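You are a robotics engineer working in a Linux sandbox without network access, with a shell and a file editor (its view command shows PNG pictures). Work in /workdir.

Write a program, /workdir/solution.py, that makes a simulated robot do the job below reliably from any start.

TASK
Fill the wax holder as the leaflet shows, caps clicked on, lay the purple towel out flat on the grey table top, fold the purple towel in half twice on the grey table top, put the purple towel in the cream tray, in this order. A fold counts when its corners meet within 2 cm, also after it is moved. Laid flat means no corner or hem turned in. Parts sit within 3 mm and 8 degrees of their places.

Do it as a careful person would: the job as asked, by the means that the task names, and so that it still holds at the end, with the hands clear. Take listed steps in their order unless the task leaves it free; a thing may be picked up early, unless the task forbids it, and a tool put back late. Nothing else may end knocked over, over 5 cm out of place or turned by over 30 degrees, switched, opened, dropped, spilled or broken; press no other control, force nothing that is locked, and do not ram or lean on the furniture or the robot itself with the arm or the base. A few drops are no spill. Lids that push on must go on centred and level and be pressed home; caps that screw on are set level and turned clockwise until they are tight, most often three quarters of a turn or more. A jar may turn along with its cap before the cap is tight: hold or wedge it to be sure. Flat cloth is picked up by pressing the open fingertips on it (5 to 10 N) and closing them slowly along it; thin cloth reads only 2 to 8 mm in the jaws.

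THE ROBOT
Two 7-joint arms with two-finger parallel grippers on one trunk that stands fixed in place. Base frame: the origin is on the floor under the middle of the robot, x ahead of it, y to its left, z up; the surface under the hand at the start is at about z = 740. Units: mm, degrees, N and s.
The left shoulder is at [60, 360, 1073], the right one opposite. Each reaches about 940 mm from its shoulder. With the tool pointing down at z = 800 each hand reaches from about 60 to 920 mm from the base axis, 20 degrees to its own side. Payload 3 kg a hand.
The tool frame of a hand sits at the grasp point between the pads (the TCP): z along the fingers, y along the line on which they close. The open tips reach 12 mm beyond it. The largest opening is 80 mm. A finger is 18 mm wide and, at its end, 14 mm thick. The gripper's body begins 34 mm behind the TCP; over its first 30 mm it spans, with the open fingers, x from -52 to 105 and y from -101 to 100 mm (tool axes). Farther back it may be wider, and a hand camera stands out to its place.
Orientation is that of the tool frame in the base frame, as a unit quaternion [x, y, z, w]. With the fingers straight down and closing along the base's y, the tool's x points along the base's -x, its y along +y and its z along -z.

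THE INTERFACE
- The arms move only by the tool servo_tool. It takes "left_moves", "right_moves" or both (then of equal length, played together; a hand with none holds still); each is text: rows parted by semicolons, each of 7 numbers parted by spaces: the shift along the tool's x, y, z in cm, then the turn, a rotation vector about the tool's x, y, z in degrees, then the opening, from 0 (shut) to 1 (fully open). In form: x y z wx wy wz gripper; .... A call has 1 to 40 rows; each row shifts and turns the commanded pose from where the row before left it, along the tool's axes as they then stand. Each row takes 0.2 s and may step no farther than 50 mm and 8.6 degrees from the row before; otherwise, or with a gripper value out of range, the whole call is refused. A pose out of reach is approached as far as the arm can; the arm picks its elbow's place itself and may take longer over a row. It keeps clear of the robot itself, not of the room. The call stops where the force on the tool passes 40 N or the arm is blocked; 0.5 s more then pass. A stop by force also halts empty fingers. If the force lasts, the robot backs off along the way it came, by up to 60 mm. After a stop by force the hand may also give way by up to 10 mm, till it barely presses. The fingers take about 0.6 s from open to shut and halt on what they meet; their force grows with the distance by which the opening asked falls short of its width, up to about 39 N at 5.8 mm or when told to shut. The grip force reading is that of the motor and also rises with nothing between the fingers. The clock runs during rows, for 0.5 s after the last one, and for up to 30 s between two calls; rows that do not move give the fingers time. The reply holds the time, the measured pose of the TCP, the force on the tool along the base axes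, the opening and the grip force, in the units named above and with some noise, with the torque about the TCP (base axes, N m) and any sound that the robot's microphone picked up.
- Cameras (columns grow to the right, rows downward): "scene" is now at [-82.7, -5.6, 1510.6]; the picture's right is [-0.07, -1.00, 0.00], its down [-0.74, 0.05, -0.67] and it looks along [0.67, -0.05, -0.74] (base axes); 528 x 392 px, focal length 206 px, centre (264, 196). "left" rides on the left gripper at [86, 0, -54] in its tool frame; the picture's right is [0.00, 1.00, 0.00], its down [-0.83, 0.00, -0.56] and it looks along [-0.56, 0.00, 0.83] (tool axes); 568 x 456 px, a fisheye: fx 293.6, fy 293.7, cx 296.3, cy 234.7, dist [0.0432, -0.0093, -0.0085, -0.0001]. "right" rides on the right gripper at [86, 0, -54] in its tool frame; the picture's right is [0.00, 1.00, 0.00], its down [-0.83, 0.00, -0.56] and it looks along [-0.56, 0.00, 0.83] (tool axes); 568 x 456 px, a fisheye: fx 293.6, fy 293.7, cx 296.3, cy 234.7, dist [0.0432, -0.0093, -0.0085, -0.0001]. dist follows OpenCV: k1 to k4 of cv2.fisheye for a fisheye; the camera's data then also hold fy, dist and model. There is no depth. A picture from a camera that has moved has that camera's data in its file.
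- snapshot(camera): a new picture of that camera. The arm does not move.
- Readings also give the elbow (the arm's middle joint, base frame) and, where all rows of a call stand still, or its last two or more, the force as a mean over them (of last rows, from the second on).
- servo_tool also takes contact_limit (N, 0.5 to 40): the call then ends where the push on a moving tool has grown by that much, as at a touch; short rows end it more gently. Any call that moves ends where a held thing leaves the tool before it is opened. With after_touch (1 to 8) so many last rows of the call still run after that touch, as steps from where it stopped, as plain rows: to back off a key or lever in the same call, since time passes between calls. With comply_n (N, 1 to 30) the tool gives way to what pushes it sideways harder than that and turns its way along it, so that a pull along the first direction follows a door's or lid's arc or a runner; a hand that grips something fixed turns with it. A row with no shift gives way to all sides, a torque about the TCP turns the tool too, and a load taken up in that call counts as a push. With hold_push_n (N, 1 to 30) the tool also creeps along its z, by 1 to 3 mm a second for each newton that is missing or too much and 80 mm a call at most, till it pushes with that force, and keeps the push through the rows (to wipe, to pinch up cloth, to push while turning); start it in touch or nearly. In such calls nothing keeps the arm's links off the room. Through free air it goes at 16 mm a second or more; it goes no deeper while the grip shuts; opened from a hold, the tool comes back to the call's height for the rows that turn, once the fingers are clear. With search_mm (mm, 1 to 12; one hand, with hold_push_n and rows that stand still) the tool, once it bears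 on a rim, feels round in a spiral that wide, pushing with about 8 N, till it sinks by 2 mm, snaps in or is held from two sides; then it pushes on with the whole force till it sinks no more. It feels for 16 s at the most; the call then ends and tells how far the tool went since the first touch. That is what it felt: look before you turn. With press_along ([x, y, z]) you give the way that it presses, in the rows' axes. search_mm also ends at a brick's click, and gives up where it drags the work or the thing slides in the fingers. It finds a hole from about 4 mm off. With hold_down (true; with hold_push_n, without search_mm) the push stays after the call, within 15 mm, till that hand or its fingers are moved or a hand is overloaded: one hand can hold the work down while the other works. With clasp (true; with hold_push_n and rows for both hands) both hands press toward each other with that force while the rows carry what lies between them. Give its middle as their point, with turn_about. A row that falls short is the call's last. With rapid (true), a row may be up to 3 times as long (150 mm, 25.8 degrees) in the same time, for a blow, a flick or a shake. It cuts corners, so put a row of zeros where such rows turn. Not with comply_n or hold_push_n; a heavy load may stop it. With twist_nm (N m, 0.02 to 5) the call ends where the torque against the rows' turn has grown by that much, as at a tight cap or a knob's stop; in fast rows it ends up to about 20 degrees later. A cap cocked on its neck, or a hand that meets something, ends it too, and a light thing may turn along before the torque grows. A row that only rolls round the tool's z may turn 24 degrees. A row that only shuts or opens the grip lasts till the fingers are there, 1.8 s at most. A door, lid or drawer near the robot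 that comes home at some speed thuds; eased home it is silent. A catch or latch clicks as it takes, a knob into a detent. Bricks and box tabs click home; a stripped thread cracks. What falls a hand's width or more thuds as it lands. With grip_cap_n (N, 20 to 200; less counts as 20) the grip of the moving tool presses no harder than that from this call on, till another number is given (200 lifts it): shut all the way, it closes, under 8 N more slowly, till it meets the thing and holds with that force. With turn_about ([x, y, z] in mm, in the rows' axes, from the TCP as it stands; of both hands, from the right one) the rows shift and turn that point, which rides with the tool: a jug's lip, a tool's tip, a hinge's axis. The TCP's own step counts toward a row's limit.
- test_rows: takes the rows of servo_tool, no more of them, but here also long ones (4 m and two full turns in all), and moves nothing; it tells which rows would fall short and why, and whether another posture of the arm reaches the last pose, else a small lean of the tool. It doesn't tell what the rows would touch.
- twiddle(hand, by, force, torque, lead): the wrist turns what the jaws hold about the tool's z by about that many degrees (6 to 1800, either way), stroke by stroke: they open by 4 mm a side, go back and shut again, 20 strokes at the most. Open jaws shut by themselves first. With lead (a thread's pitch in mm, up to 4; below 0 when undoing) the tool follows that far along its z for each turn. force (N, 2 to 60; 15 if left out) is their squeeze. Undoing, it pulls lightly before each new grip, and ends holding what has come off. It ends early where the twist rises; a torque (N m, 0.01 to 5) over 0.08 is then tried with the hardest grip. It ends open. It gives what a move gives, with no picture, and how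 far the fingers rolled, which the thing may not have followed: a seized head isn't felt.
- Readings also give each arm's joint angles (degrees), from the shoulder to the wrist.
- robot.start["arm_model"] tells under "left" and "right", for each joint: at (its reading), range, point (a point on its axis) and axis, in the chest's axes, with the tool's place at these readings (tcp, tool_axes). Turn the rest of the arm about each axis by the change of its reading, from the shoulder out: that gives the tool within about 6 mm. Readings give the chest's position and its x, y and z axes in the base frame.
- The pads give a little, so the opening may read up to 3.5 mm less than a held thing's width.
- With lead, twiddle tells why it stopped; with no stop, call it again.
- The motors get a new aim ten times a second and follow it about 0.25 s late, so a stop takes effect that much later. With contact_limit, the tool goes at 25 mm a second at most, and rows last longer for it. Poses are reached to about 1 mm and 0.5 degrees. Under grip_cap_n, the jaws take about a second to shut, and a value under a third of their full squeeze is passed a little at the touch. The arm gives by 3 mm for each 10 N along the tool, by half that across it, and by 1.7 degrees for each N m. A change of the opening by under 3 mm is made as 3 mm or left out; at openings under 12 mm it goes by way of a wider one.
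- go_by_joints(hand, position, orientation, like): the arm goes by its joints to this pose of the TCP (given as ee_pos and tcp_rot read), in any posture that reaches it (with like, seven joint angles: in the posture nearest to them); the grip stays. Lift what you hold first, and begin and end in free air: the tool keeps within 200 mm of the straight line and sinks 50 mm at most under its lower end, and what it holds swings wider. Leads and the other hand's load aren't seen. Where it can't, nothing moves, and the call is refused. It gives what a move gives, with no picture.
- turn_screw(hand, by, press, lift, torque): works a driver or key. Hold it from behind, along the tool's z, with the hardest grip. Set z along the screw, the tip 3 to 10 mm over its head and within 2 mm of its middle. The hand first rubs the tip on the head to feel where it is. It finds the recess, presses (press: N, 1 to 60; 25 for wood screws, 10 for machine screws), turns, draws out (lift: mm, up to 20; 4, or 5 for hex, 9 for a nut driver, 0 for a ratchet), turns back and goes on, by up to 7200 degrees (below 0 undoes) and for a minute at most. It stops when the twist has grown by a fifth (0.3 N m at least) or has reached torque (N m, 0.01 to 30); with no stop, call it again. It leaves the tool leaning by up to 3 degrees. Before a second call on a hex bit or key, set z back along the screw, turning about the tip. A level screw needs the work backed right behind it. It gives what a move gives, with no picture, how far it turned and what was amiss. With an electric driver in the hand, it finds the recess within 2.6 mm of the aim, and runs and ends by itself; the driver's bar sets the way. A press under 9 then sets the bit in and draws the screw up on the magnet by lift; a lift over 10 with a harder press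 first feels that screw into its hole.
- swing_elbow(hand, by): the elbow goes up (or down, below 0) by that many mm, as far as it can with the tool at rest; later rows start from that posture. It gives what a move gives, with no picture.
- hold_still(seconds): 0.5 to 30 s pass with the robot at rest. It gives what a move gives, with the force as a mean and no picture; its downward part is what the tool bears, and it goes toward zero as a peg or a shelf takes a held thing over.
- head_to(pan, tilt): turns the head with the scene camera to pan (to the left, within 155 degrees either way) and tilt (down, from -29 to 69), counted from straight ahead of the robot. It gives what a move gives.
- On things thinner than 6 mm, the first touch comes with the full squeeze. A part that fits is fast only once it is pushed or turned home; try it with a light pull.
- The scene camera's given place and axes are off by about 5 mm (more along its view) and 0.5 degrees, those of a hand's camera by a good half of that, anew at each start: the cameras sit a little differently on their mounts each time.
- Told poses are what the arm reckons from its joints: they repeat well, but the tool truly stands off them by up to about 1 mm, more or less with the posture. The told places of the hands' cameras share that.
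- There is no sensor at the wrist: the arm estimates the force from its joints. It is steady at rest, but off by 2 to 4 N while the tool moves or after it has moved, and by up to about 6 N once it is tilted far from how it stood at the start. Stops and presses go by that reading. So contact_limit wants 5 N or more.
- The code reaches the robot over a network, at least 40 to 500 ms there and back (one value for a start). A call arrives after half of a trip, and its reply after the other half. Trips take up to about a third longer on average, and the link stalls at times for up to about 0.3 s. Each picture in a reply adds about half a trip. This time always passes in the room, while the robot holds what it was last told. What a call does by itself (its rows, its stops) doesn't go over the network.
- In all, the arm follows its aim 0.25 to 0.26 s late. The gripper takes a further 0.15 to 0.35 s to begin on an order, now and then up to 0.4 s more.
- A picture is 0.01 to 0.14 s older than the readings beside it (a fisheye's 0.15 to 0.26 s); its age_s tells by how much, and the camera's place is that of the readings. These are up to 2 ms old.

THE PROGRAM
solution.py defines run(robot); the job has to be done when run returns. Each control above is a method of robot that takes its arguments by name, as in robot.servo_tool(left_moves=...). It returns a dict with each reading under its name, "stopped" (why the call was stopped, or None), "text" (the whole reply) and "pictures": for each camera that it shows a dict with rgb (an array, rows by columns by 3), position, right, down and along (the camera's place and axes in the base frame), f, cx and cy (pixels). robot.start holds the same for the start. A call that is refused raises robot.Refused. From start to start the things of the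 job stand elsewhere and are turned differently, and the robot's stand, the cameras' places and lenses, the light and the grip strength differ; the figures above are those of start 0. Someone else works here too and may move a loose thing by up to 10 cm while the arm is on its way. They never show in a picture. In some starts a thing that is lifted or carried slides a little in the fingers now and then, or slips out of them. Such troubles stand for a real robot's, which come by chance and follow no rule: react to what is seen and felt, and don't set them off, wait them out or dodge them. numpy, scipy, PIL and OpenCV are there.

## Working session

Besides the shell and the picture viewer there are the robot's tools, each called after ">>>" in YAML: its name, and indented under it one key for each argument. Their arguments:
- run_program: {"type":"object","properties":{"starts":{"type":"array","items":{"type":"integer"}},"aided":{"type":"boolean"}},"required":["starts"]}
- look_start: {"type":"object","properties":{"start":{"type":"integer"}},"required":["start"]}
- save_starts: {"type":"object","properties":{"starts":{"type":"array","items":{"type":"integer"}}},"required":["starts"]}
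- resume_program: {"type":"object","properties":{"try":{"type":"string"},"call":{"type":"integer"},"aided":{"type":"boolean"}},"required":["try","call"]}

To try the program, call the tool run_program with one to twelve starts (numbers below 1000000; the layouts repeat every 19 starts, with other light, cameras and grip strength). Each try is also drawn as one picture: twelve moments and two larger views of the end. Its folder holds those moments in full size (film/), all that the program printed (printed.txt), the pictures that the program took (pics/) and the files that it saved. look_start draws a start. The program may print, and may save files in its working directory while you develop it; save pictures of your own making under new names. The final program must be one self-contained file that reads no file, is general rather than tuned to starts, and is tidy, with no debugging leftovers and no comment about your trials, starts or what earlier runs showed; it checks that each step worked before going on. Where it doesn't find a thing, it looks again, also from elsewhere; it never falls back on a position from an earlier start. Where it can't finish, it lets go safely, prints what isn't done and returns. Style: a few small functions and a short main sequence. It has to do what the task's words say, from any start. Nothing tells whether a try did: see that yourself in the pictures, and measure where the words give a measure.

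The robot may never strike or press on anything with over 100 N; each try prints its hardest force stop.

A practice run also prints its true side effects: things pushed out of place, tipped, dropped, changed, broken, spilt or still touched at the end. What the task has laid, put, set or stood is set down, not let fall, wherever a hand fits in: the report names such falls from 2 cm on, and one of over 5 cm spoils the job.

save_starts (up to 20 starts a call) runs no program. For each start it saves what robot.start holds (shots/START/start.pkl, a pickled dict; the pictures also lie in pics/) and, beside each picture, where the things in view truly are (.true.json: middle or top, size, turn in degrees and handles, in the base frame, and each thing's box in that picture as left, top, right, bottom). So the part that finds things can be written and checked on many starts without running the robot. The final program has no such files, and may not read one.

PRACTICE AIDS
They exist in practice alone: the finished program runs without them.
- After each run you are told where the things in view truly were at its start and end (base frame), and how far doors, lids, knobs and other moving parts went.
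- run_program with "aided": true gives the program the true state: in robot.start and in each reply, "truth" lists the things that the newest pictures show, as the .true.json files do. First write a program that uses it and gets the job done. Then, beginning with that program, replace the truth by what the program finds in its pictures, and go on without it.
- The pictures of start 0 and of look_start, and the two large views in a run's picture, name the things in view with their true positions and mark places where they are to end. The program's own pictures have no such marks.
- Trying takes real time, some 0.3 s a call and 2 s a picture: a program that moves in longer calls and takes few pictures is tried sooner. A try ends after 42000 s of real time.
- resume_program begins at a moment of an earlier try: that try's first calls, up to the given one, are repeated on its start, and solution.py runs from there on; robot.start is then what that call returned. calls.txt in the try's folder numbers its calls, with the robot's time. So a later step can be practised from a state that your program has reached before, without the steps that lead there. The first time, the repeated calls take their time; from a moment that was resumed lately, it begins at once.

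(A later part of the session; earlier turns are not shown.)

```bash
cd /workdir && cat src/c_vision.py src/d_plan.py
```

```text
# ---------------------------------------------------------------- seeing

# Middle of the hue, its tolerance and the least saturation.
HUES = {"yellow": (42, 13, 0.62), "wood": (30, 14, 0.33), "pink": (344, 20, 0.25),
        "green": (132, 35, 0.25), "blue": (210, 20, 0.25), "purple": (268, 26, 0.18)}
LIT_FROM_ABOVE = ("white", "dark")
CELL = 4.0
GRID = np.stack(np.meshgrid(np.arange(140, 1200, CELL), np.arange(-700, 800, CELL), indexing="ij"), -1)
LEVELS = (8, 22, 40, 62, 88)
ON_TABLE = np.array([30, 30, 0, 0, 0, 30])
MOUNT_SLACK = np.array([3, 3, 6, 0.3, 0.3, 0.3])


def sample(image, pixels):
    flat = pixels.reshape(-1, pixels.shape[-2], 2).astype(np.float32)
    values = cv2.remap(image, flat, None, cv2.INTER_LINEAR, borderMode=cv2.BORDER_REPLICATE)
    return values.reshape(pixels.shape[:-1] + image.shape[2:])


def light_of(rgb):
    """The colour cast of a picture and the brightness of what is grey in it."""
    pixels, cast = rgb[::3, ::3][rgb[::3, ::3].max(2) > 45], 1
    hues = pixels / pixels.mean(1, keepdims=True)
    for tolerance in (0.24, 0.18, 0.14):
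        spread = np.ptp(hues / cast, axis=1)
        grey = spread < max(tolerance, np.percentile(spread, 20))
        cast = np.median(hues[grey], axis=0)
    return cast, np.median(pixels[grey])


class View:
    """A picture from a hand's camera; mount is the correction of the camera's told place."""

    def __init__(self, picture, tool, opening, mount):
        self.lens, self.tool, self.mount, self.maps = picture, tool, mount, {}
        axes = np.array([picture["right"], picture["down"], picture["along"]], float)
        self.told = Pose(np.array(picture["position"], float), Rotation.from_matrix(axes.T))
        self.hand = [block(low - [1, 1, 0], high + 1) for low, high in [BODY[0], *fingers(opening + 2)]]
        rgb = picture["rgb"].astype(np.float32)
        soft = cv2.GaussianBlur(rgb, (0, 0), 0.9)
        cast, self.level = light_of(soft)
        self.rgb, self.soft = rgb / cast, soft / cast

    def camera(self, change=np.zeros(6)):
        return self.told * nudge(self.mount + change)

    def project(self, points, change=np.zeros(6)):
        local = self.camera(change).inv().apply(points)
        radius = np.hypot(local[..., 0], local[..., 1]) + 1e-9
        angle = np.arctan2(radius, local[..., 2]).clip(max=1.3)
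        scale = angle * np.polyval([*self.lens["dist"][::-1], 1], angle ** 2) / radius
        focal, centre = [self.lens["f"], self.lens["fy"]], [self.lens["cx"], self.lens["cy"]]
        return local[..., :2] * scale[..., None] * focal + centre

    def sees(self, points, things=()):
        """Whether each point is in the picture and hidden neither by the hand nor by the things."""
        pixels, eye = self.project(points), self.camera().pos
        seen = ((pixels > 5) & (pixels < np.array(self.rgb.shape[1::-1]) - 6)).all(1)
        seen &= np.linalg.norm(pixels - [self.lens["cx"], self.lens["cy"]], axis=1) < 1.03 * self.lens["f"]
        for solids, pose in [(self.hand, self.tool)] + [(kind.solids, pose) for kind, pose in things]:
            into = pose.inv()
            for solid in solids:
                seen[seen] = ~solid.blocks(into.apply(eye), into.apply(points[seen]))
        return seen

    def likeness(self, colour):
        """How much each pixel has of a colour: about 0 on the table and 1 on a thing of that colour."""
        if colour not in self.maps:
            low, high = self.soft.min(2), self.soft.max(2)
            if colour in ("dark", "shaded"):
                value = -np.log(high + 8) / 0.45
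            elif colour == "rim":
                value = cv2.morphologyEx(np.log(high + 8), cv2.MORPH_TOPHAT, np.ones((7, 7))) / 0.2 - 0.2
            elif colour == "grey":
                value = (high - low < 0.1 * high + 2) & (abs(np.log((high + 1) / self.level)) < 0.6)
            elif colour == "cream":
                value = np.log((self.soft[..., 0] + 8) / (self.soft[..., 2] + 8)) / 0.12
            elif colour == "white":
                around = cv2.medianBlur(high.clip(0, 255).astype(np.uint8), 131)
                value = (np.log((low + 8) / (np.minimum(around, self.level) + 8)) / 0.45).clip(0)
            else:
                middle, tolerance, least = HUES[colour]
                hue = cv2.cvtColor(self.soft, cv2.COLOR_RGB2HSV)[..., 0]
                value = (2.5 * (1 - abs(wrap(hue - middle)) / tolerance)).clip(0, 1)
                value *= (((high - low) / (high + 4) - least) / 0.2 + 0.5).clip(0, 1)
            self.maps[colour] = value.astype(np.float32)
        return self.maps[colour]

    def level_plane(self, grid, height):
        """Where a grid's points at a height above the table are in the picture, and which are seen."""
        key = (*grid[0, 0], height)
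        if key not in self.maps:
            points = np.dstack([grid, np.full(grid.shape[:2], TABLE + height)])
            seen = self.sees(points[1::3, 1::3].reshape(-1, 3)).reshape(points[1::3, 1::3].shape[:2])
            seen = cv2.resize(seen.astype(np.uint8), grid.shape[1::-1], interpolation=cv2.INTER_NEAREST)
            self.maps[key] = self.project(points), seen
        return self.maps[key]


def evidence(views, colour, height):
    """The mean likeness that the views give to the grid's points at a height."""
    total, count = 0, 0
    for view in views:
        pixels, seen = view.level_plane(GRID, height)
        total, count = total + seen * sample(view.likeness(colour), pixels).clip(max=1.4), count + seen
    return (total / np.maximum(count, 1.5)).astype(np.float32)


def outline_in(view, solid, pose, things):
    """The marks on a solid's outline that a view shows, and the outward direction at each in the picture."""
    eye = pose.inv().apply(view.camera().pos)
    shown = solid.normals @ eye > solid.offsets
    if solid.colour in LIT_FROM_ABOVE:
        shown &= pose.rot.apply(solid.normals)[:, 2] > 0.3
    if solid.colour == "rim":
        shown &= solid.normals[:, 2] < -0.9
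    first, second = shown[solid.faces].T
    chosen = np.flatnonzero(first != second)
    chosen = chosen[view.sees(pose.apply(solid.marks[chosen]), things)]
    marks, faces = solid.marks[chosen], solid.faces[chosen]
    one, other = solid.normals[faces[:, 0]], solid.normals[faces[:, 1]]
    run = np.cross(one, other) * np.where(first[chosen], 1, -1)[:, None]
    along = view.project(pose.apply(marks + run)) - view.project(pose.apply(marks))
    return marks, along[:, ::-1] * [-1, 1] / np.linalg.norm(along, axis=1)[:, None]


def find_edges(view, colour, pixels, outward, reach):
    """Look along the outward directions for where a colour ends: how far off, and how plainly."""
    steps = np.arange(-reach - 2.5, reach + 2.6, 0.5)
    line = pixels[:, None] + steps[:, None] * outward[:, None]
    likeness = sample(view.likeness(colour), line)
    drop = (likeness[:, 1:-9] - likeness[:, 9:-1] + likeness[:, 3:-7] - likeness[:, 7:-3]) / 1.7
    drop = abs(drop) if colour == "shaded" else likeness[:, 5:-5] / 2 if colour == "rim" else drop
    best = (drop * (1 - 0.4 * (steps[5:-5] / reach) ** 2)).argmax(1)
    index = np.arange(len(best))
    window = sample(view.rgb, line)[index[:, None], best[:, None] + np.arange(11)]
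    inside, outside = window[:, :2].mean(1, keepdims=True), window[:, -2:].mean(1, keepdims=True)
    share = ((window - outside) * (inside - outside)).sum(2) / (((inside - outside) ** 2).sum(2) + 1e-6)
    off = steps[best + 5] + (share.sum(1) / 2 - 2.75).clip(-2, 2) * (colour != "rim")
    return off, (drop[index, best] / 0.4 - 0.25).clip(0, 1)


def matches(views, kind, pose, things, reach):
    """For each view and solid: its marks, their outward directions, the edges found and their weights."""
    found = []
    for view, solid in product(views, [solid for solid in kind.solids if solid.colour]):
        marks, outward = outline_in(view, solid, pose, [(kind, pose), *things])
        if len(marks):
            pixels = view.project(pose.apply(marks))
            off, weight = find_edges(view, solid.colour, pixels, outward, reach)
            found.append((view, marks, outward, pixels + off[:, None] * outward, weight))
    return found


def misses(found, pose, change=np.zeros(6)):
    return np.concatenate([((view.project(pose.apply(marks), change) - edges) * outward).sum(1)
                           for view, marks, outward, edges, _ in found])


Fit = namedtuple("Fit", "pose score seen")


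def fit(views, kind, pose, things=(), slack=ON_TABLE, frame=None, reaches=(12, 8, 4, 2), calibrate=False):
    """Draw a thing's pose to the edges in the views, within the slack along and about a frame's axes.

    The score is the share of its visible outline that meets an edge; seen counts the marks on that outline.
    """
    frame = frame or Pose(pose.apply(kind.middle), about("z", 0))
    slack = np.r_[slack, MOUNT_SLACK * calibrate]
    free, state, local = np.flatnonzero(slack), np.zeros(12), frame.inv() * pose

    def moved(by):
        return frame * nudge(by[:6]) * local

    for reach in reaches:
        found = matches(views, kind, moved(state), things, reach)
        if not found:
            return Fit(pose, 0.0, 0)
        plain = np.concatenate([match[-1] for match in found])
        miss = misses(found, moved(state), state[6:])
        slopes = np.array([misses(found, moved(state + step), (state + step)[6:]) - miss
                           for step in 0.1 * np.eye(12)[free]]).T / 0.1
        step, firmness = np.zeros(len(free)), 1 / slack[free] ** 2
        for spread in reach * np.array([1, 0.5, 0.25, 0.25]):
            weight = plain / (1 + ((miss + slopes @ step) / spread) ** 2) / max(spread, 1.5) ** 2
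            step = -np.linalg.solve(slopes.T * weight @ slopes + np.diag(firmness),
                                    slopes.T * weight @ miss + firmness * state[free])
        state[free] += step
    if calibrate:
        views[0].mount += state[6:]
    return Fit(moved(state), np.mean(plain * np.exp(-((miss + slopes @ step) / 1.6) ** 2)), len(plain))


def largest_patch(mask, grid):
    """The outline of the largest patch in a mask, as points of the mask's grid."""
    opened = cv2.morphologyEx(mask.astype(np.uint8), cv2.MORPH_OPEN, np.ones((3, 3)))
    outlines = cv2.findContours(opened, cv2.RETR_EXTERNAL, cv2.CHAIN_APPROX_NONE)[0]
    cells = max(outlines, key=cv2.contourArea, default=np.zeros((1, 1, 2), int))[:, 0]
    return grid[cells[:, 1], cells[:, 0]]


def table_corner(views):
    """The x of the table's near edge and the y of its left edge."""
    def first_step(grey):
        steps = [grey[i:i + 20].mean() / 2 + grey[i:i + 4].mean() - grey[i - 4:i].mean() for i in range(4, 130)]
        return 4 + int(np.argmax(steps))

    grey = evidence(views, "grey", 0)
    row = first_step(np.percentile(grey[:, abs(GRID[0, :, 1] - 230) < 300], 65, axis=1))
    return GRID[row, -1 - first_step(grey[row + 10:row + 80, ::-1].mean(0))] + [-CELL / 2, CELL / 2]


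def guesses(views, kind, rest, room, count):
    """The likeliest poses of a thing that rests in a given way, where there is room for it."""
    body = kind.solids[0]
    top = rest.apply(body.corners)[:, 2].max() - TABLE
    heights = [h for h in LEVELS if h < top]
    if body.colour in ("white", "rim"):
        heights = heights[-1:] if top < 50 else heights[:1]
    half = int(np.linalg.norm(rest.apply(kind.skin)[:, :2], axis=1).max() / CELL) + 4
    patch = np.stack(np.mgrid[-half:half + 1, -half:half + 1], -1) * CELL
    layers, upright = [evidence(views, body.colour, h) for h in heights], rest.tilt() < 1
    if not (upright or kind.hollow):  # its label may lie on top
        layers = [np.maximum(layer, 2 * evidence(views, "white", h).clip(max=1) - 1) for layer, h in zip(layers, heights)]
    yaws = np.arange(-90, 90, 4 if half > 25 else 15)
    if kind is LEAFLET or kind.round and upright:
        yaws = np.arange(-20, 21, 2) if kind is LEAFLET else [0]
    scores = np.zeros((len(yaws), *GRID.shape[:2]), np.float32)
    for (i, yaw), (height, layer) in product(enumerate(yaws), zip(heights, layers)):
        points = np.dstack([patch, np.full(patch.shape[:2], TABLE + height)])
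        shape = (body.depth((standing(0, 0, yaw, 0) * rest).inv().apply(points)) > 0).astype(np.uint8)
        inner, outer = shape - cv2.erode(shape, np.ones((7, 7))), cv2.dilate(shape, np.ones((7, 7))) - shape
        if kind is LEAFLET:
            inner[half:], outer[half:] = 0, 0
        if body.colour == "rim":
            inner = cv2.morphologyEx(shape, cv2.MORPH_GRADIENT, np.ones((3, 3)))
            outer += shape - inner
        scores[i] += cv2.filter2D(layer, -1, inner / inner.sum() - outer / outer.sum()) / len(heights)
    best = scores.max(0) * (room > 0.45 * np.ptp(rest.apply(body.corners)[:, :2], axis=0).min())
    peaks = np.argwhere((best == ndimage.maximum_filter(best, 9)) & (best > max(0.08, best.max() / 3)))
    turns = (0, 180) if body.colour == "wood" or not upright else (0,) if len(yaws) != 12 else (0, 30, -30, 90)
    for (i, j), turn in product(sorted(peaks, key=lambda peak: -best[tuple(peak)])[:count], turns):
        yield standing(*GRID[i, j], yaws[scores[:, i, j].argmax()] + turn, 0) * rest


def room_on_table(corner, things):
    """For each cell of the grid, how far it is from the table's edges and from the things."""
    area = (abs(GRID - corner - TABLE_SIZE * [0.5, -0.5]) < TABLE_SIZE / 2 + 10).all(2).astype(np.uint8)
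    for kind, pose in things:
        cells = (pose.apply(kind.skin)[:, 1::-1] - GRID[0, 0, ::-1]) / CELL
        cv2.fillConvexPoly(area, cv2.convexHull(np.round(cells).astype(np.int32)), 0)
    return ndimage.distance_transform_edt(area).astype(np.float32) * CELL


def room_at(room, points):
    return sample(room, (points[..., 1::-1] - GRID[0, 0, ::-1]) / CELL)


def search(views, kind, corner, things=(), count=3, last_seen=None):
    """The best fit of a thing that lies anywhere on the table, clear of the other things."""
    room = room_on_table(corner, things)
    poses = [pose for rest in kind.rests for pose in guesses(views, kind, rest, room, count)] + [last_seen] * bool(last_seen)
    fits = [fit(views, kind, pose, things, reaches=(12, 8, 4)) for pose in poses]
    fits = [found for found in fits if found.seen >= 20 and room_at(room, found.pose.apply([kind.middle])) > 5]
    fits = sorted(fits, key=lambda found: -found.score)[:4]
    fits = [fit(views, kind, found.pose, things, reaches=(6, 3, 2)) for found in fits]
    return max(fits, key=lambda found: found.score, default=Fit(None, 0.0, 0))


# ---------------------------------------------------------------- planning

# An unfit grip serves only to bring a part to a better place on the table.
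Grip = namedtuple("Grip", "cost tool width unfit")


def corners_of(boxes):
    return np.array([corner for low, high in boxes for corner in product(*zip(low, high))])


def gap(boxes, points):
    """The least distance from the boxes to the points."""
    points = points[(points ** 2).sum(1) < 260 ** 2]
    outside = np.maximum(boxes[:, None, 0] - points, points - boxes[:, None, 1]).clip(0)
    return np.sqrt((outside ** 2).sum(-1).min(initial=1e4))


def ranked(options):
    return sorted((option for option in options if np.isfinite(option[0])), key=lambda option: option[0])


def strain(hand, tool):
    """How awkward a pose of the tool is for the arm; infinite where it is out of reach."""
    wrist, out = wrist_of(hand, tool), unit(at(tool.pos - SHOULDER[hand], 0))
    roll = lean_and_yaw(hand, tool.pos, tool.rot)[1] - heading(out) + 45 * SIDE[hand]
    cramped = max(0, 255 - np.linalg.norm(wrist[:2]))
    if wrist @ out < 170 or not LEAST_REACH < np.linalg.norm(wrist) < 716 or abs(roll) > 158:
        return np.inf
    stretched = max(0, np.linalg.norm(wrist) - 680)
    return stretched + cramped ** 2 / 40 + max(0, abs(roll) + cramped - 120) / 2 + abs(roll) / 50


@lru_cache
def ways_to_hold(kind):
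    """Grips in a part's own frame: from its top and, for one that has fallen, from its other end too."""
    found = []
    for side, height, tilt in product((0,) if kind.round else (0, 90), kind.grips, range(-180, 180, 5)):
        cost = abs(wrap(tilt, 180)) + 1.5 * (height - kind.grips[0])
        if abs(tilt) > 65:
            if abs(tilt) < (120 if kind.hollow else 95) or not kind.hollow and height > kind.grips[0]:
                continue
            height = kind.height - height if kind.hollow else 0.45 * kind.height
        outline = [solid for solid in kind.solids if solid.foot < max(height - 8, 2)][-1].outline
        width, tool = np.ptp(outline[:, int(side == 0)]), Pose(height * UP, facing(side, tilt))
        skin = tool.inv().apply(kind.skin)
        if gap(BODY, skin) > 2.5 and gap(fingers(width + 2), skin) > 0.3:
            found.append(Grip(cost, tool, width, side > 0))
    return found


class Space:
    """The room that a hand has among obstacles, which are given as points."""

    def __init__(self, hand, obstacles):
        self.hand, self.obstacles, self.nearest = hand, obstacles, cKDTree(obstacles)

    def cost(self, tool, opening):
        """The cost of a pose of the hand; infinite where it can't be there."""
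        cost = strain(self.hand, tool)
        if np.isinf(cost) or tool.apply(corners_of(fingers(opening)))[:, 2].min() < TABLE + 1:
            return np.inf
        room = min(tool.apply(corners_of(BODY))[:, 2].min() - TABLE,
                   gap(np.concatenate([BODY, fingers(opening)]), tool.inv().apply(self.obstacles)),
                   self.nearest.query(SHOULDER[self.hand] + wrist_of(self.hand, tool))[0] - WRIST_RADIUS)
        return np.inf if room < 3 else cost + 60 * np.exp(-room / 8)

    def grips(self, kind, pose):
        """For each way to hold a part, the easiest pose of the tool that takes it where it is."""
        turned = [pose * standing(0, 0, spin, 0) for spin in kind.spins]
        if kind.round and lying(pose):
            turned = [one for one in turned if abs(one.rot.apply([0, 1, 0])[2]) < 0.05]
        for grip in ways_to_hold(kind):
            options = []
            for tool in (one * grip.tool for one in turned):
                if tool.tilt() < 119 or abs(tool.rot.apply([0, 1, 0])[2]) > 0.05:
                    continue
                lift = max(0, TABLE + 2.5 - tool.apply(corners_of(fingers(grip.width)))[:, 2].min(),
                           TABLE + 5 - tool.apply(corners_of(BODY))[:, 2].min())
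                if lift < (5 if pose.tilt() < 45 else 9):
                    cost = grip.cost + self.cost(tool.raised(lift), grip.width + 14) + 2 * lift
                    options.append(grip._replace(cost=cost, tool=tool.raised(lift)))
            yield from ranked(options)[:1]

    def seatings(self, kind, held, width, seat):
        """Poses of the tool that put a held part on its seat, the easiest first."""
        tools = [seat * standing(0, 0, spin, 0) * held.inv() for spin in kind.spins]
        return ranked((self.cost(tool, width + 8), tool) for tool in tools if tool.tilt() > 110)

    def set_downs(self, kind, held, width, spots):
        """Poses of the tool that stand a held part on the table, or lay it down if it is held upside down."""
        laid = held.tilt() < 90
        rest = kind.rests[int(laid)]
        turns = [rest.rot * about("z", spin) * held.rot.inv() for spin in kind.spins]
        level = min(turns, key=lambda rot: 3 * abs(rot.apply([0, 1, 0])[2]) + rot.apply(UP)[2])
        if abs(level.apply([0, 1, 0])[2]) > 0.15:
            return []
        tilt = np.degrees(np.arctan2(-level.apply([1, 0, 0])[2], -level.apply(UP)[2]))
        depth, _, height = np.ptp((facing(0, tilt) * held.rot).apply(kind.skin), axis=0)
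        settles = 0.6 * heading([height, depth]) * (height < 30)  # from this lean a low cap settles level by itself
        options, reliefs = [], {(0, 0), (settles / 2, 0), (settles, 0), (0, 14 * kind.hollow)}
        for spot, yaw, (lean, lift) in product(spots, range(0, 360, 45), reliefs):
            tool = Pose(0 * UP, facing(yaw, tilt - lean * np.sign(tilt)))
            points = (tool * held).apply(kind.skin)
            tool = Pose(at(spot - points.mean(0)[:2], TABLE + lift - points[:, 2].min()), tool.rot)
            top = (tool * held).apply(kind.height * UP)
            from_top = Pose(at(top, TABLE + 20), facing(heading(top[:2] - spot), -35))
            regrip = 150 + min(200, self.cost(from_top, width + 20)) if laid else 0
            options.append((self.cost(tool, width + 20) + lean + 3 * lift + abs(tilt) / 2 + regrip, tool))
        return ranked(options)

    def eased(self, tool):
        """The pose shifted toward or away from the shoulder, to where the arm turns the hand freely."""
        out = (tool.pos - SHOULDER[self.hand]) * [1, 1, 0]
        reach = np.linalg.norm(out)
        return Pose(tool.pos + out * (np.clip(reach, 400, 620) / reach - 1), tool.rot)

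    def route(self, start, end, load=None):
        """Ways from one pose to another: up, across above all parts and clear of the obstacles, and down.

        The load is given as points in the tool frame; it is allowed to hang lower than it was gripped.
        """
        boxes = np.array([*BODY, *fingers(80)] + ([] if load is None else [[load.min(0), load.max(0)]]))
        stops = [start, self.eased(start), self.eased(end), end]
        poses = path(self.hand, Way(*start), [Way(*stop) for stop in stops], 25, 12)
        hang = min(pose.rot.apply(corners_of(boxes))[:, 2].min() for pose in poses) - 25 * (load is not None)
        lowest = max(ABOVE_PARTS - hang, start.pos[2], end.pos[2])
        for height in np.arange(lowest, max(lowest + 1, 1250), 15):
            frames = (Pose(at(pose.pos, height), pose.rot) for pose in poses)
            if all(gap(boxes, frame.inv().apply(self.obstacles)) > 10 for frame in frames):
                break
        return [Way(at(stop.pos, height), stop.rot) for stop in stops] + [Way(*end)]
```

```bash
cd /workdir && cat src/e_holder.py src/g_main.py
```

```text
# ---------------------------------------------------------------- the table

# Where the hands look over the table from: x, y, yaw and tilt.
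STATIONS = [(540, 330, 0, -15), (720, 380, 0, -10), (680, 200, -90, -15), (700, 300, -170, -20),
            (560, 520, -90, -15), (500, 120, -30, -15), (640, -20, -30, -10), (800, 150, -20, 0)]
PARKED = {hand: np.array([480, 520 * side, HIGH]) for hand, side in SIDE.items()}
Hold = namedtuple("Hold", "hand part pose width unfit first_seen")


class Part:
    def __init__(self, kind, seat):
        self.kind, self.seat = kind, standing(seat[0], seat[1], 0, seat[2])
        self.pose, self.placed, self.snapped, self.tried = None, False, not kind.hollow, []


class Bench:
    """What is known of the things on the table, and the one hand that works among them at a time."""

    def __init__(self, rig):
        self.rig, self.hand = rig, "right"
        self.parts = [Part(*step) for step in STEPS]
        self.corner = self.holder = self.leaflet = self.tray = self.hold = self.towel = self.place = None
        self.cloth, self.views = np.zeros((0, 3)), []

    def tool(self):
        return self.rig.tool(self.hand)

    def load(self):
        """The kind and the pose in the tool frame of what the working hand holds, as a list."""
        return [(self.hold.part.kind, self.hold.pose)] if self.hold and self.hold.hand == self.hand else []

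    def things(self, without=()):
        found = [(HOLDER, self.holder), (LEAFLET, self.leaflet), (TRAY, self.tray)]
        for part in self.parts:
            pose = self.holder * part.seat if part.placed else part.pose
            found.append((part.kind, None if part in without else pose))
        return [(kind, pose) for kind, pose in found if pose is not None and kind not in without]

    def in_view(self, without=()):
        """The things that may hide something in a picture, the held part too."""
        return self.things(without) + [(kind, self.tool() * pose) for kind, pose in self.load()]

    def space(self, without=(), hand=None):
        points = [pose.apply(kind.skin) for kind, pose in self.things(without)]
        return Space(hand or self.hand, np.concatenate([self.cloth, *points]))

    def filled_holder(self):
        return Kind("holder", HOLDER.solids + [solid.shifted(part.seat.pos) for part in self.parts if part.placed
                                               for solid in part.kind.solids])

    def base_of(self, part):
        """The part that a cap goes on."""
        return next((other for other in self.parts[:self.parts.index(part)]
                     if np.allclose(other.seat.pos[:2], part.seat.pos[:2])), None)

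    def route_to(self, end, opening=None):
        ways = self.space().route(self.tool(), end, *[pose.apply(kind.skin) for kind, pose in self.load()])
        return [ways[0], ways[1]._replace(opening=opening), *ways[2:]]

    def move(self, ways, **limits):
        arrived = self.rig.move({self.hand: ways}, **limits)
        if self.load() and self.rig.width(self.hand) < self.hold.width - 10:
            self.hold = None
            self.rig.wait(3)
            raise Surprise("the part slipped out")
        return arrived

    def follow(self, ways, **limits):
        if not self.move(ways, **limits):
            raise Surprise("the hand did not arrive")

    def rise(self):
        self.move([Way(self.tool().pos + 30 * UP)], step=8)
        self.move([Way(at(self.tool().pos, max(self.tool().pos[2], ABOVE_PARTS + 25)))])

    def draw_back(self):
        """Draw the hand out a little from under or over the other arm."""
        (pos, rot), space = self.tool(), self.space()
        poses = [Pose(pos + shift, rot) for shift in product((-60, 0, 60), np.array([0, 40, 90]) * SIDE[self.hand], (-30, 10, 120))]
        options = ranked((space.cost(pose, 80) + np.linalg.norm(pose.pos - SHOULDER[self.hand]), [Way(*pose)]) for pose in poses)
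        for _, ways in options:
            if self.rig.can(self.hand, ways):
                return self.move(ways)

    def park(self, hand):
        """Take a hand to its side, keeping low on the way so as to pass under the other arm."""
        self.hand = hand
        for _ in range(4):
            ways = self.route_to(Pose(at(PARKED[hand], ABOVE_PARTS + 25), facing()))
            if self.move([*ways[:-1], Way(PARKED[hand])]) or "other arm" not in self.rig.now["text"]:
                break
            self.draw_back()
        if not self.load():
            self.rig.unwind(hand)

    def use(self, hand):
        """Give the table to one hand; the other waits at its side."""
        if np.linalg.norm(self.rig.pos(OTHER[hand]) - PARKED[OTHER[hand]]) > 30:
            self.park(OTHER[hand])
        self.hand = hand
        if self.rig.wound(hand) and not self.load():
            self.park(hand)

    def look_from(self, tool):
        """A picture from a pose, or from above it where there is no room."""
        self.move(self.route_to(tool, None if self.load() else 80)[:None if self.space().cost(tool, 80) < 25 else -1])
        return self.rig.look(self.hand)

    def views_from(self, stations, height=HIGH):
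        return [self.look_from(Pose(at(place, height), facing(yaw, tilt))) for *place, yaw, tilt in stations]


def calibrated(views, holder, things=(), slack=ON_TABLE):
    """Learn how a camera sits on its hand from its views of the holder; return the holder's pose."""
    for _ in range(3):
        holder, score, _ = fit(views, HOLDER, holder, things, slack, calibrate=True)
    if score > 0.5:
        return holder
    views[0].mount[:] = 0


def calibrate_right(bench):
    for height in (950, 1000, HIGH):
        bench.use("right")
        out = (bench.holder.pos - SHOULDER["right"]) * [1, 1, 0]
        short = max(150, np.linalg.norm(out) - 700)
        x, y, _ = bench.holder.pos - short * unit(out)
        tilt = heading([height - 720, short + 86]) - 48
        views = bench.views_from([(x, y, heading(out) + turn, tilt) for turn in (-55, 0, 55)], height)
        if calibrated(views, bench.holder, bench.things([HOLDER]), np.zeros(6)):
            return
        survey(bench)
    raise Failed("the right hand's camera does not show the holder")


def find_tray(bench):
    """Find the tray by its tint and its light rim."""
    bench.use("right")
    x, views = max(bench.corner[0] + 230, 440), []
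    for y in (-380, -260, -500):
        views += bench.views_from([(x, y, 0, -25), (x - 40, y + 50, 90, -25)])
        cream = evidence(views, "cream", 4) * (room_on_table(bench.corner, bench.things([TRAY])) > 24)
        outline = largest_patch((cream > 0.5) & (GRID[..., 0] < x + 300), GRID)
        middle, sides, yaw = cv2.minAreaRect(outline.astype(np.float32))
        found = fit(views, TRAY, standing(*middle, wrap(yaw + 90 * (sides[0] < sides[1]), 180)))
        if np.allclose(sorted(sides), [245, 285], atol=40) and found.score > 0.2:
            bench.tray = found.pose
            return
    raise Failed("the tray can't be found")


def holder_views(bench, height):
    x, y = max(bench.holder.pos[0], 420), bench.holder.pos[1]
    bench.use("left")
    return bench.views_from([(x, y, -120, -10), (x, y, -10, -10)], height)


def survey(bench, thorough=False, calibrate=False):
    """Find the holder and all things round it afresh, from more places if one of them is missing."""
    bench.use("left")
    for stations in (STATIONS[:4], STATIONS, STATIONS[3:])[thorough:]:
        views = bench.views_from(stations) + (holder_views(bench, 980) if thorough else [])
        missing = find_fixtures(bench, views)
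        if calibrate and not missing:
            bench.holder = calibrated(views + holder_views(bench, ABOVE_PARTS + 15), bench.holder)
        missing = missing or ("holder" if bench.holder is None else find_parts(bench, views))
        if not missing:
            return
    raise Failed("the %s can't be found" % missing)


def find_fixtures(bench, views):
    """Find the table's edge, the towel, the leaflet and the holder; name what is missing."""
    if bench.corner is None:
        bench.corner = table_corner(views)
    bench.cloth = np.concatenate([
        np.insert(GRID[::3, ::3][evidence(views, "purple", height)[::3, ::3] > 0.6], 2, TABLE + height, axis=1)
        for height in LEVELS[:4]])
    leaflet = search(views, LEAFLET, bench.corner, count=5)
    holder = search(views, bench.filled_holder(), bench.corner, last_seen=bench.holder)
    if leaflet.score > 0.25:
        bench.leaflet = leaflet.pose
    if holder.score > 0.35:
        bench.holder = holder.pose
    return "holder" if holder.score <= 0.35 else "leaflet" if bench.leaflet is None else None


def find_parts(bench, views):
    """Find the loose parts, the tall ones first; name one that is missing."""
    loose = [part for part in bench.parts if not part.placed and not (bench.hold and bench.hold.part is part)]
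    for part in loose:
        part.pose = None
    for part in sorted(loose[::-1], key=lambda part: -part.kind.height):
        for kind, least in [(part.kind, 0.55 if part.kind.hollow else 0.4)] + [(CAP.rim, 0.62)] * (part.kind is CAP):
            found = search(views, kind, bench.corner, bench.things())
            if found.score > least:
                part.pose = found.pose
                break
    if loose and loose[0].pose is None and not bench.hold:
        loose[0].placed = on_its_seat(bench, loose[0], views)
    return next((part.kind.name for part in loose if part.pose is None and not part.placed), None)


def on_its_seat(bench, part, views):
    """Whether the views show the part where it belongs."""
    seat, kind = bench.holder * part.seat, part.kind.in_shade
    found = fit(views, kind, seat, bench.things([part]), slack=[1, 1, 2, 1, 1, 1])
    off = (seat.inv() * found.pose).apply(kind.middle) - kind.middle
    return found.score > 0.3 and np.linalg.norm(off) < 4


# ---------------------------------------------------------------- the holder

def free_spots(bench, part, hand):
    """A few roomy places on the table within easy reach of the left hand and of the given one."""
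    room = room_on_table(bench.corner, bench.things([part]))
    room = np.minimum(room, cKDTree(np.r_[bench.cloth[:, :2], [[0, 0]]]).query(GRID)[0])
    awkward = sum(abs(np.linalg.norm(GRID - SHOULDER[one][:2], axis=2) - 560).clip(130) for one in ("left", hand))
    worth = room.clip(max=120) + room / 100 - awkward / 3
    peaks = np.argwhere((worth == ndimage.maximum_filter(worth, 15)) & (room > 45))
    return [GRID[tuple(peak)] for peak in sorted(peaks, key=lambda peak: -worth[tuple(peak)])[:3]]


def best_hand(bench, part):
    """The hand that reaches a part's seat most easily, and at what cost."""
    options = []
    for hand, extra in (("left", 0), ("right", 45)):
        space, seat = bench.space([part, bench.base_of(part)], hand), bench.holder * part.seat
        for grip in ways_to_hold(part.kind):
            if not grip.unfit and grip.cost + extra < min(options, default=[150])[0]:
                seatings = space.seatings(part.kind, grip.tool.inv(), grip.width, seat)
                options += [(grip.cost + cost + extra, hand) for cost, _ in seatings[:1]]
    return min(options, default=(np.inf, "left"))


def placings(bench, part, held, width, unfit, spots, detour):
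    """Where the tool can leave a held part: on its seat or, dearer, on the table for a better grip."""
    seats = [] if unfit else bench.space([part, bench.base_of(part)]).seatings(
        part.kind, held, width, bench.holder * part.seat)
    tables = bench.space([part]).set_downs(part.kind, held, width, spots)
    return [(cost, tool, True) for cost, tool in seats[:3]] + [(cost + detour, tool, False) for cost, tool in tables[:2]]


def choose_grip(bench, part):
    """The easiest grip with which an arm can also go on to put the part down; one that was tried counts for less."""
    least, seater = best_hand(bench, part)
    if np.isinf(least):
        raise Failed("the place of the %s can't be reached" % part.kind.name)
    spots = free_spots(bench, part, seater)[:1 if part.pose.tilt() < 45 else 3]
    for hand in sorted(SIDE, key=lambda hand: hand != seater):
        grips, plans = ranked(bench.space([part], hand).grips(part.kind, part.pose)), []
        if grips:
            bench.use(hand)
        for grip in grips:
            options = placings(bench, part, grip.tool.inv() * part.pose, grip.width, grip.unfit, spots, least + 110)
            repeats = sum(grip.tool.near(old, 25, 18) for old in part.tried)
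            plans += [(grip.cost + cost + 80 * repeats, grip, tool) for cost, tool, _ in options if repeats < 3]
        for _, grip, tool in ranked(plans)[:40]:
            load = (grip.tool.inv() * part.pose).apply(part.kind.skin)
            if bench.rig.can(hand, bench.route_to(grip.tool) + bench.space([part]).route(grip.tool, tool, load)):
                part.tried.append(grip.tool)
                return grip
    shove(bench, part)
    raise Surprise("the %s had to be moved" % part.kind.name)


def touch(bench, tool):
    """Lower the shut fingertips on what stands below a pose."""
    bench.follow(bench.route_to(tool.raised(30), 0))
    bench.move([Way(*tool.raised(-4))], step=3, contact_limit=6)


def shoves(bench, part):
    """Ways to slide a low part under the fingertips to where it can be gripped, the best first."""
    points, options = part.pose.apply(part.kind.skin), []
    top = at(part.pose.apply(part.kind.solids[0].corners.mean(0)), points[:, 2].max() + 12)
    room, axis = room_on_table(bench.corner, bench.things([part])), heading(part.pose.rot.apply(UP))
    rolls = part.kind.round and lying(part.pose)
    for hand, turn, by in product(SIDE, range(0, 360, 180 if rolls else 45), (40, 100, 160)):
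        space, shifts = bench.space([part], hand), np.linspace(0, about("z", axis + turn).apply([by, 0, 0]), by // 30 + 1)
        if top[2] < TABLE + 60 and room_at(room, points + shifts[1:, None]).min() > 0:
            rots = [leaning(hand, top, facing(yaw), 45).rot for yaw in axis + np.arange(0, 360, 22.5)]
            for cost, rot in ranked((max(space.cost(Pose(top + shift, rot), 0) for shift in shifts), rot) for rot in rots)[:1]:
                grips = space.grips(part.kind, Pose(part.pose.pos + shifts[-1], part.pose.rot))
                cost += min([grip.cost for grip in grips] + [500]) - 2 * room_at(room, top + shifts)[-1].clip(max=110)
                options.append((cost, hand, Pose(top, rot), shifts[-1]))
    return ranked(options)


def shove(bench, part):
    for _, hand, tool, shift in shoves(bench, part)[:1]:
        bench.use(hand)
        touch(bench, tool)
        bench.move([Way(bench.tool().pos + shift)], step=8, hold_push_n=5)
        return bench.rise()
    raise Failed("the %s can't be reached" % part.kind.name)


def find_open_end(bench, part):
    """Tell from close by which way round a fallen cap lies: its open end shows a rim and is darker inside."""
    options = []
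    for pose in (part.pose, part.pose * Pose(2 * part.kind.middle, UPSIDE_DOWN)):
        mouth, score = -pose.rot.apply(UP), 0.25
        if mouth[2] > -0.5:
            eye = at(pose.pos + 110 * mouth, TABLE + 75)
            tools = [Pose(eye + about("z", yaw).apply([86, 0, 0]), facing(yaw, -20 * mouth[2]))
                     for yaw in heading(-mouth) + np.array([0, -45, 45])]
            hand, tool = min(product(SIDE, tools), key=lambda one: strain(*one) + 20 * (one[0] != bench.hand))
            bench.use(hand)
            view = bench.look_from(tool)
            score = fit([view], part.kind.rim, pose, bench.things([part]), slack=[1, 1, 0, 0, 0, 1], reaches=(4, 2)).score
            score += 0.1 * np.log(view.level / (1 + sample(view.soft, view.project([pose.pos])).max()))
        options.append((-score, pose))
    part.pose = ranked(options)[0][1]


def held_pose(view, kind, pose):
    """A gripped part's pose in the tool frame, as the hand's camera sees it."""
    found = fit([view], kind.in_shade, view.tool * pose, slack=[0.5, 0.5, 0.5, 0, 0, 0], reaches=(6, 3, 2))
    return view.tool.inv() * found.pose


def slide_of(view, kind, pose):
    """How far a gripped part has slid from a pose, down or along the fingers, in the tool frame."""
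    start = view.tool * pose
    fits = [fit([view], kind.in_shade, frame * nudge([0, 0, by, 0, 0, 0]) * frame.inv() * start,
                slack=[0.1, 0.1, 1, 0, 0, 0], frame=frame, reaches=(4, 2))
            for frame in (Pose(start.pos, DOWN), view.tool) for by in range(0, 31, 3)]
    best = max(fits, key=lambda found: found.score)
    slide = view.tool.rot.inv().apply(best.pose.pos - start.pos)
    return slide * (best.score > fits[0].score + 0.1 or np.linalg.norm(fits[0].pose.pos - best.pose.pos) < 2)


def seen_close(bench, part):
    """The pose of the part below the hand, by whichever of its looks suits the light there."""
    view, kind = bench.rig.look(bench.hand), part.kind
    fits = [fit([view], looks, part.pose, bench.things([part]), [5, 5, 0, 0, 0, 5 * (lying(part.pose) or not kind.round)])
            for looks in (CAP.rim if kind is CAP and part.pose.tilt() > 135 else kind, kind.in_shade)]
    for found in sorted(fits, key=lambda found: -found.score):
        if found.score > 0.3 and np.linalg.norm(found.pose.pos - part.pose.pos) < 8:
            return found.pose
    raise Surprise("the %s is not where it was" % kind.name)


def pick_up(bench, part):
    grip = choose_grip(bench, part)
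    rig, hand, kind = bench.rig, bench.hand, part.kind
    top = part.pose.apply(kind.skin)[:, 2].max()
    bench.follow(bench.route_to(grip.tool.raised(top + 30 - grip.tool.pos[2]), grip.width + 14))
    seen = seen_close(bench, part)
    aim = seen * part.pose.inv() * grip.tool
    bench.follow([Way(at(aim.pos, rig.pos(hand)[2]), aim.rot), Way(aim.pos)], contact_limit=8)
    rig.stay([hand], 0)
    if abs(rig.width(hand) - grip.width) > 4:
        rig.stay([hand], grip.width + 14)
        raise Surprise("the %s is not in the jaws" % kind.name)
    view = rig.look(hand)
    off = aim.inv() * view.tool
    held = (aim * nudge(np.r_[off.pos, off.rot.as_rotvec(degrees=True)] * [1, 0, 1, 0, 1, 0])).inv() * seen
    bench.hold = Hold(hand, part, held, grip.width, grip.unfit, held_pose(view, kind, held))
    part.pose = None


def note_sliding(bench, view):
    hold = bench.hold
    slide = slide_of(view, hold.part.kind, hold.first_seen)
    if np.linalg.norm(slide) > 2:
        shift = Pose(slide, Rotation.identity())
        bench.hold = hold._replace(pose=shift * hold.pose, first_seen=shift * hold.first_seen)


def let_go(bench, room):
    bench.rig.stay([bench.hand], bench.hold.width + room)
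    bench.hold = None
    bench.rise()


def set_on_table(bench, tool):
    bench.follow(bench.route_to(tool.raised(25)))
    bench.move([Way(*tool.raised(-5))], step=3, contact_limit=6)
    let_go(bench, 20)


def seen_seat(bench, part, view):
    """Where the part is to go, from a close view of the holder and, for a cap, of the part below it."""
    found = fit([view], HOLDER, bench.holder, bench.in_view([HOLDER]), slack=[5, 5, 0, 0, 0, 3])
    if found.seen > 15:
        if found.score < 0.4 or np.linalg.norm(found.pose.pos - bench.holder.pos) > 10:
            raise Surprise("the holder is not where it was")
        bench.holder = found.pose
    base = bench.base_of(part)
    if not base:
        return bench.holder * part.seat
    below = fit([view], base.kind, bench.holder * base.seat, bench.in_view([base]),
                slack=[0.3, 0.3, 0, 0, 0, 0.5], reaches=(4, 2))
    return below.pose * base.seat.inv() * part.seat


def aim_at(seat, hold, tool):
    """The pose of the tool, turned as little as may be, that puts the held part on the seat."""
    spin = heading((seat.inv() * tool * hold.pose).rot.apply([1, 0, 0]))
    return seat * standing(0, 0, spin if hold.part.kind.round else spin - wrap(spin, 180), 0) * hold.pose.inv()


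def lower_in(bench, part, tool):
    """Lower the held part onto its seat and press a cap home, trying a little aside where it meets a rim."""
    rig, base = bench.rig, bench.base_of(part)
    rim = (base.seat.pos[2] + base.kind.height if base else HOLDER.height) - part.seat.pos[2]
    for aside in ((0, 0), (0, 0), (1.6, 0), (-1.6, 0), (0, 1.6), (0, -1.6), (3.2, 0), (-3.2, 0)):
        bench.follow([Way(*tool.raised(rim + 6))], step=15)
        tool = aim_at(seen_seat(bench, part, rig.look(bench.hand)), bench.hold, tool)
        aim = Pose(tool.pos + about("z", heading(tool.rot.apply([1, 0, 0]))).apply([*aside, 0]), tool.rot)
        bench.follow([Way(*aim.raised(rim + 4))])
        bench.move([Way(*aim.raised(-2))], step=3, contact_limit=9)
        if base:
            part.snapped = bench.tool().pos[2] < tool.pos[2] + rim - 4 and press(bench, 26)
        if base and part.snapped or bench.tool().pos[2] < tool.pos[2] + (4 if base else 8):
            return
        bench.move([Way(at(bench.tool().pos, tool.pos[2] + rim + 35))], step=10)
        note_sliding(bench, rig.look(bench.hand))
        tool = aim_at(bench.holder * part.seat, bench.hold, tool)
    bench.hold = bench.hold._replace(unfit=True)
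    raise Surprise("the %s does not go in" % part.kind.name)


def press(bench, force):
    """Press straight down; tell whether a cap snapped home."""
    snapped = bench.rig.heard("snap")
    bench.rig.stay([bench.hand], rows=8, hold_push_n=force, press_along=bench.tool().rot.inv().apply(-UP).tolist())
    return snapped or bench.rig.heard("snap")


def put_down(bench):
    """Put the held part on its seat or, where this grip does not allow that, on the table."""
    hand, part, held, width, unfit, _ = bench.hold
    bench.use(hand)
    least, seater = best_hand(bench, part)
    options = ranked(placings(bench, part, held, width, unfit, free_spots(bench, part, seater), min(least, 150) + 110))
    tool, seated = next(((tool, seated) for _, tool, seated in options if bench.rig.can(hand, bench.route_to(tool))),
                        (None, False))
    if tool is None:
        raise Failed("there is no place for the %s" % part.kind.name)
    bench.follow(bench.route_to(tool)[:-1])
    view = bench.rig.look(hand)
    note_sliding(bench, view)
    if not seated:
        set_on_table(bench, (tool * held * bench.hold.pose.inv()))
        return survey(bench)
    lower_in(bench, part, aim_at(seen_seat(bench, part, view), bench.hold, tool))
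    let_go(bench, 8)
    part.placed = (not part.snapped or on_its_seat(bench, part, [bench.rig.look(hand)])
                   or on_its_seat(bench, part, holder_views(bench, 950)))
    if not part.placed:
        raise Surprise("the %s does not sit right" % part.kind.name)


def press_cap_home(bench, part):
    """Press a cap that was not heard to snap with the shut fingertips, and feel whether it is home."""
    bench.use(best_hand(bench, part)[1])
    space, top = bench.space([part, bench.base_of(part)]), (bench.holder * part.seat).apply(part.kind.height * UP)
    tools = [leaning(bench.hand, top + 12 * UP, facing(yaw), 35) for yaw in range(0, 360, 30)]
    for _, tool in ranked((space.cost(tool, 0) - tool.tilt(), tool) for tool in tools)[:1]:
        touch(bench, tool)
        part.snapped = press(bench, 30) or abs(bench.tool().apply(corners_of(fingers(0)))[:, 2].min() - top[2]) < 3
        bench.rise()
    part.placed = part.snapped
    if not part.placed:
        raise Surprise("the %s does not sit right" % part.kind.name)


def fill_holder(bench):
    for part in bench.parts:
        lost = False
        for attempt in range(12):
            try:
                if lost:
                    lost = survey(bench, thorough=True)
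                if not part.placed:
                    if not bench.hold:
                        if part.kind.hollow and (attempt or lying(part.pose)):
                            find_open_end(bench, part)
                        pick_up(bench, part)
                    put_down(bench)
                if part.placed and not part.snapped:
                    press_cap_home(bench, part)
            except Surprise as surprise:
                print("looking again:", surprise)
                lost = True
            if part.placed and part.snapped:
                break
        else:
            raise Failed("the %s is not in its place" % part.kind.name)


# ---------------------------------------------------------------- the job

def leave(bench):
    """Put down what is still held and take both hands clear."""
    with looking_again():
        if bench.hold:
            bench.use(bench.hold.hand)
            for spot in free_spots(bench, bench.hold.part, bench.hand)[:1]:
                set_on_table(bench, Pose(at(spot, TABLE), bench.tool().rot))
        lay_down(bench)
        for hand in SIDE:
            bench.park(hand)


def run(robot):
    bench = Bench(Rig(robot))
    to_do = ["fill the wax holder", "lay out and fold the towel and put it in the tray"]
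    try:
        survey(bench, calibrate=True)
        calibrate_right(bench)
        find_tray(bench)
        fill_holder(bench)
        del to_do[0]
        put_towel_away(bench)
        print("done")
    except (Failed, Surprise) as trouble:
        print("%s; not done: %s" % (trouble, "; ".join(to_do)))
    leave(bench)
```

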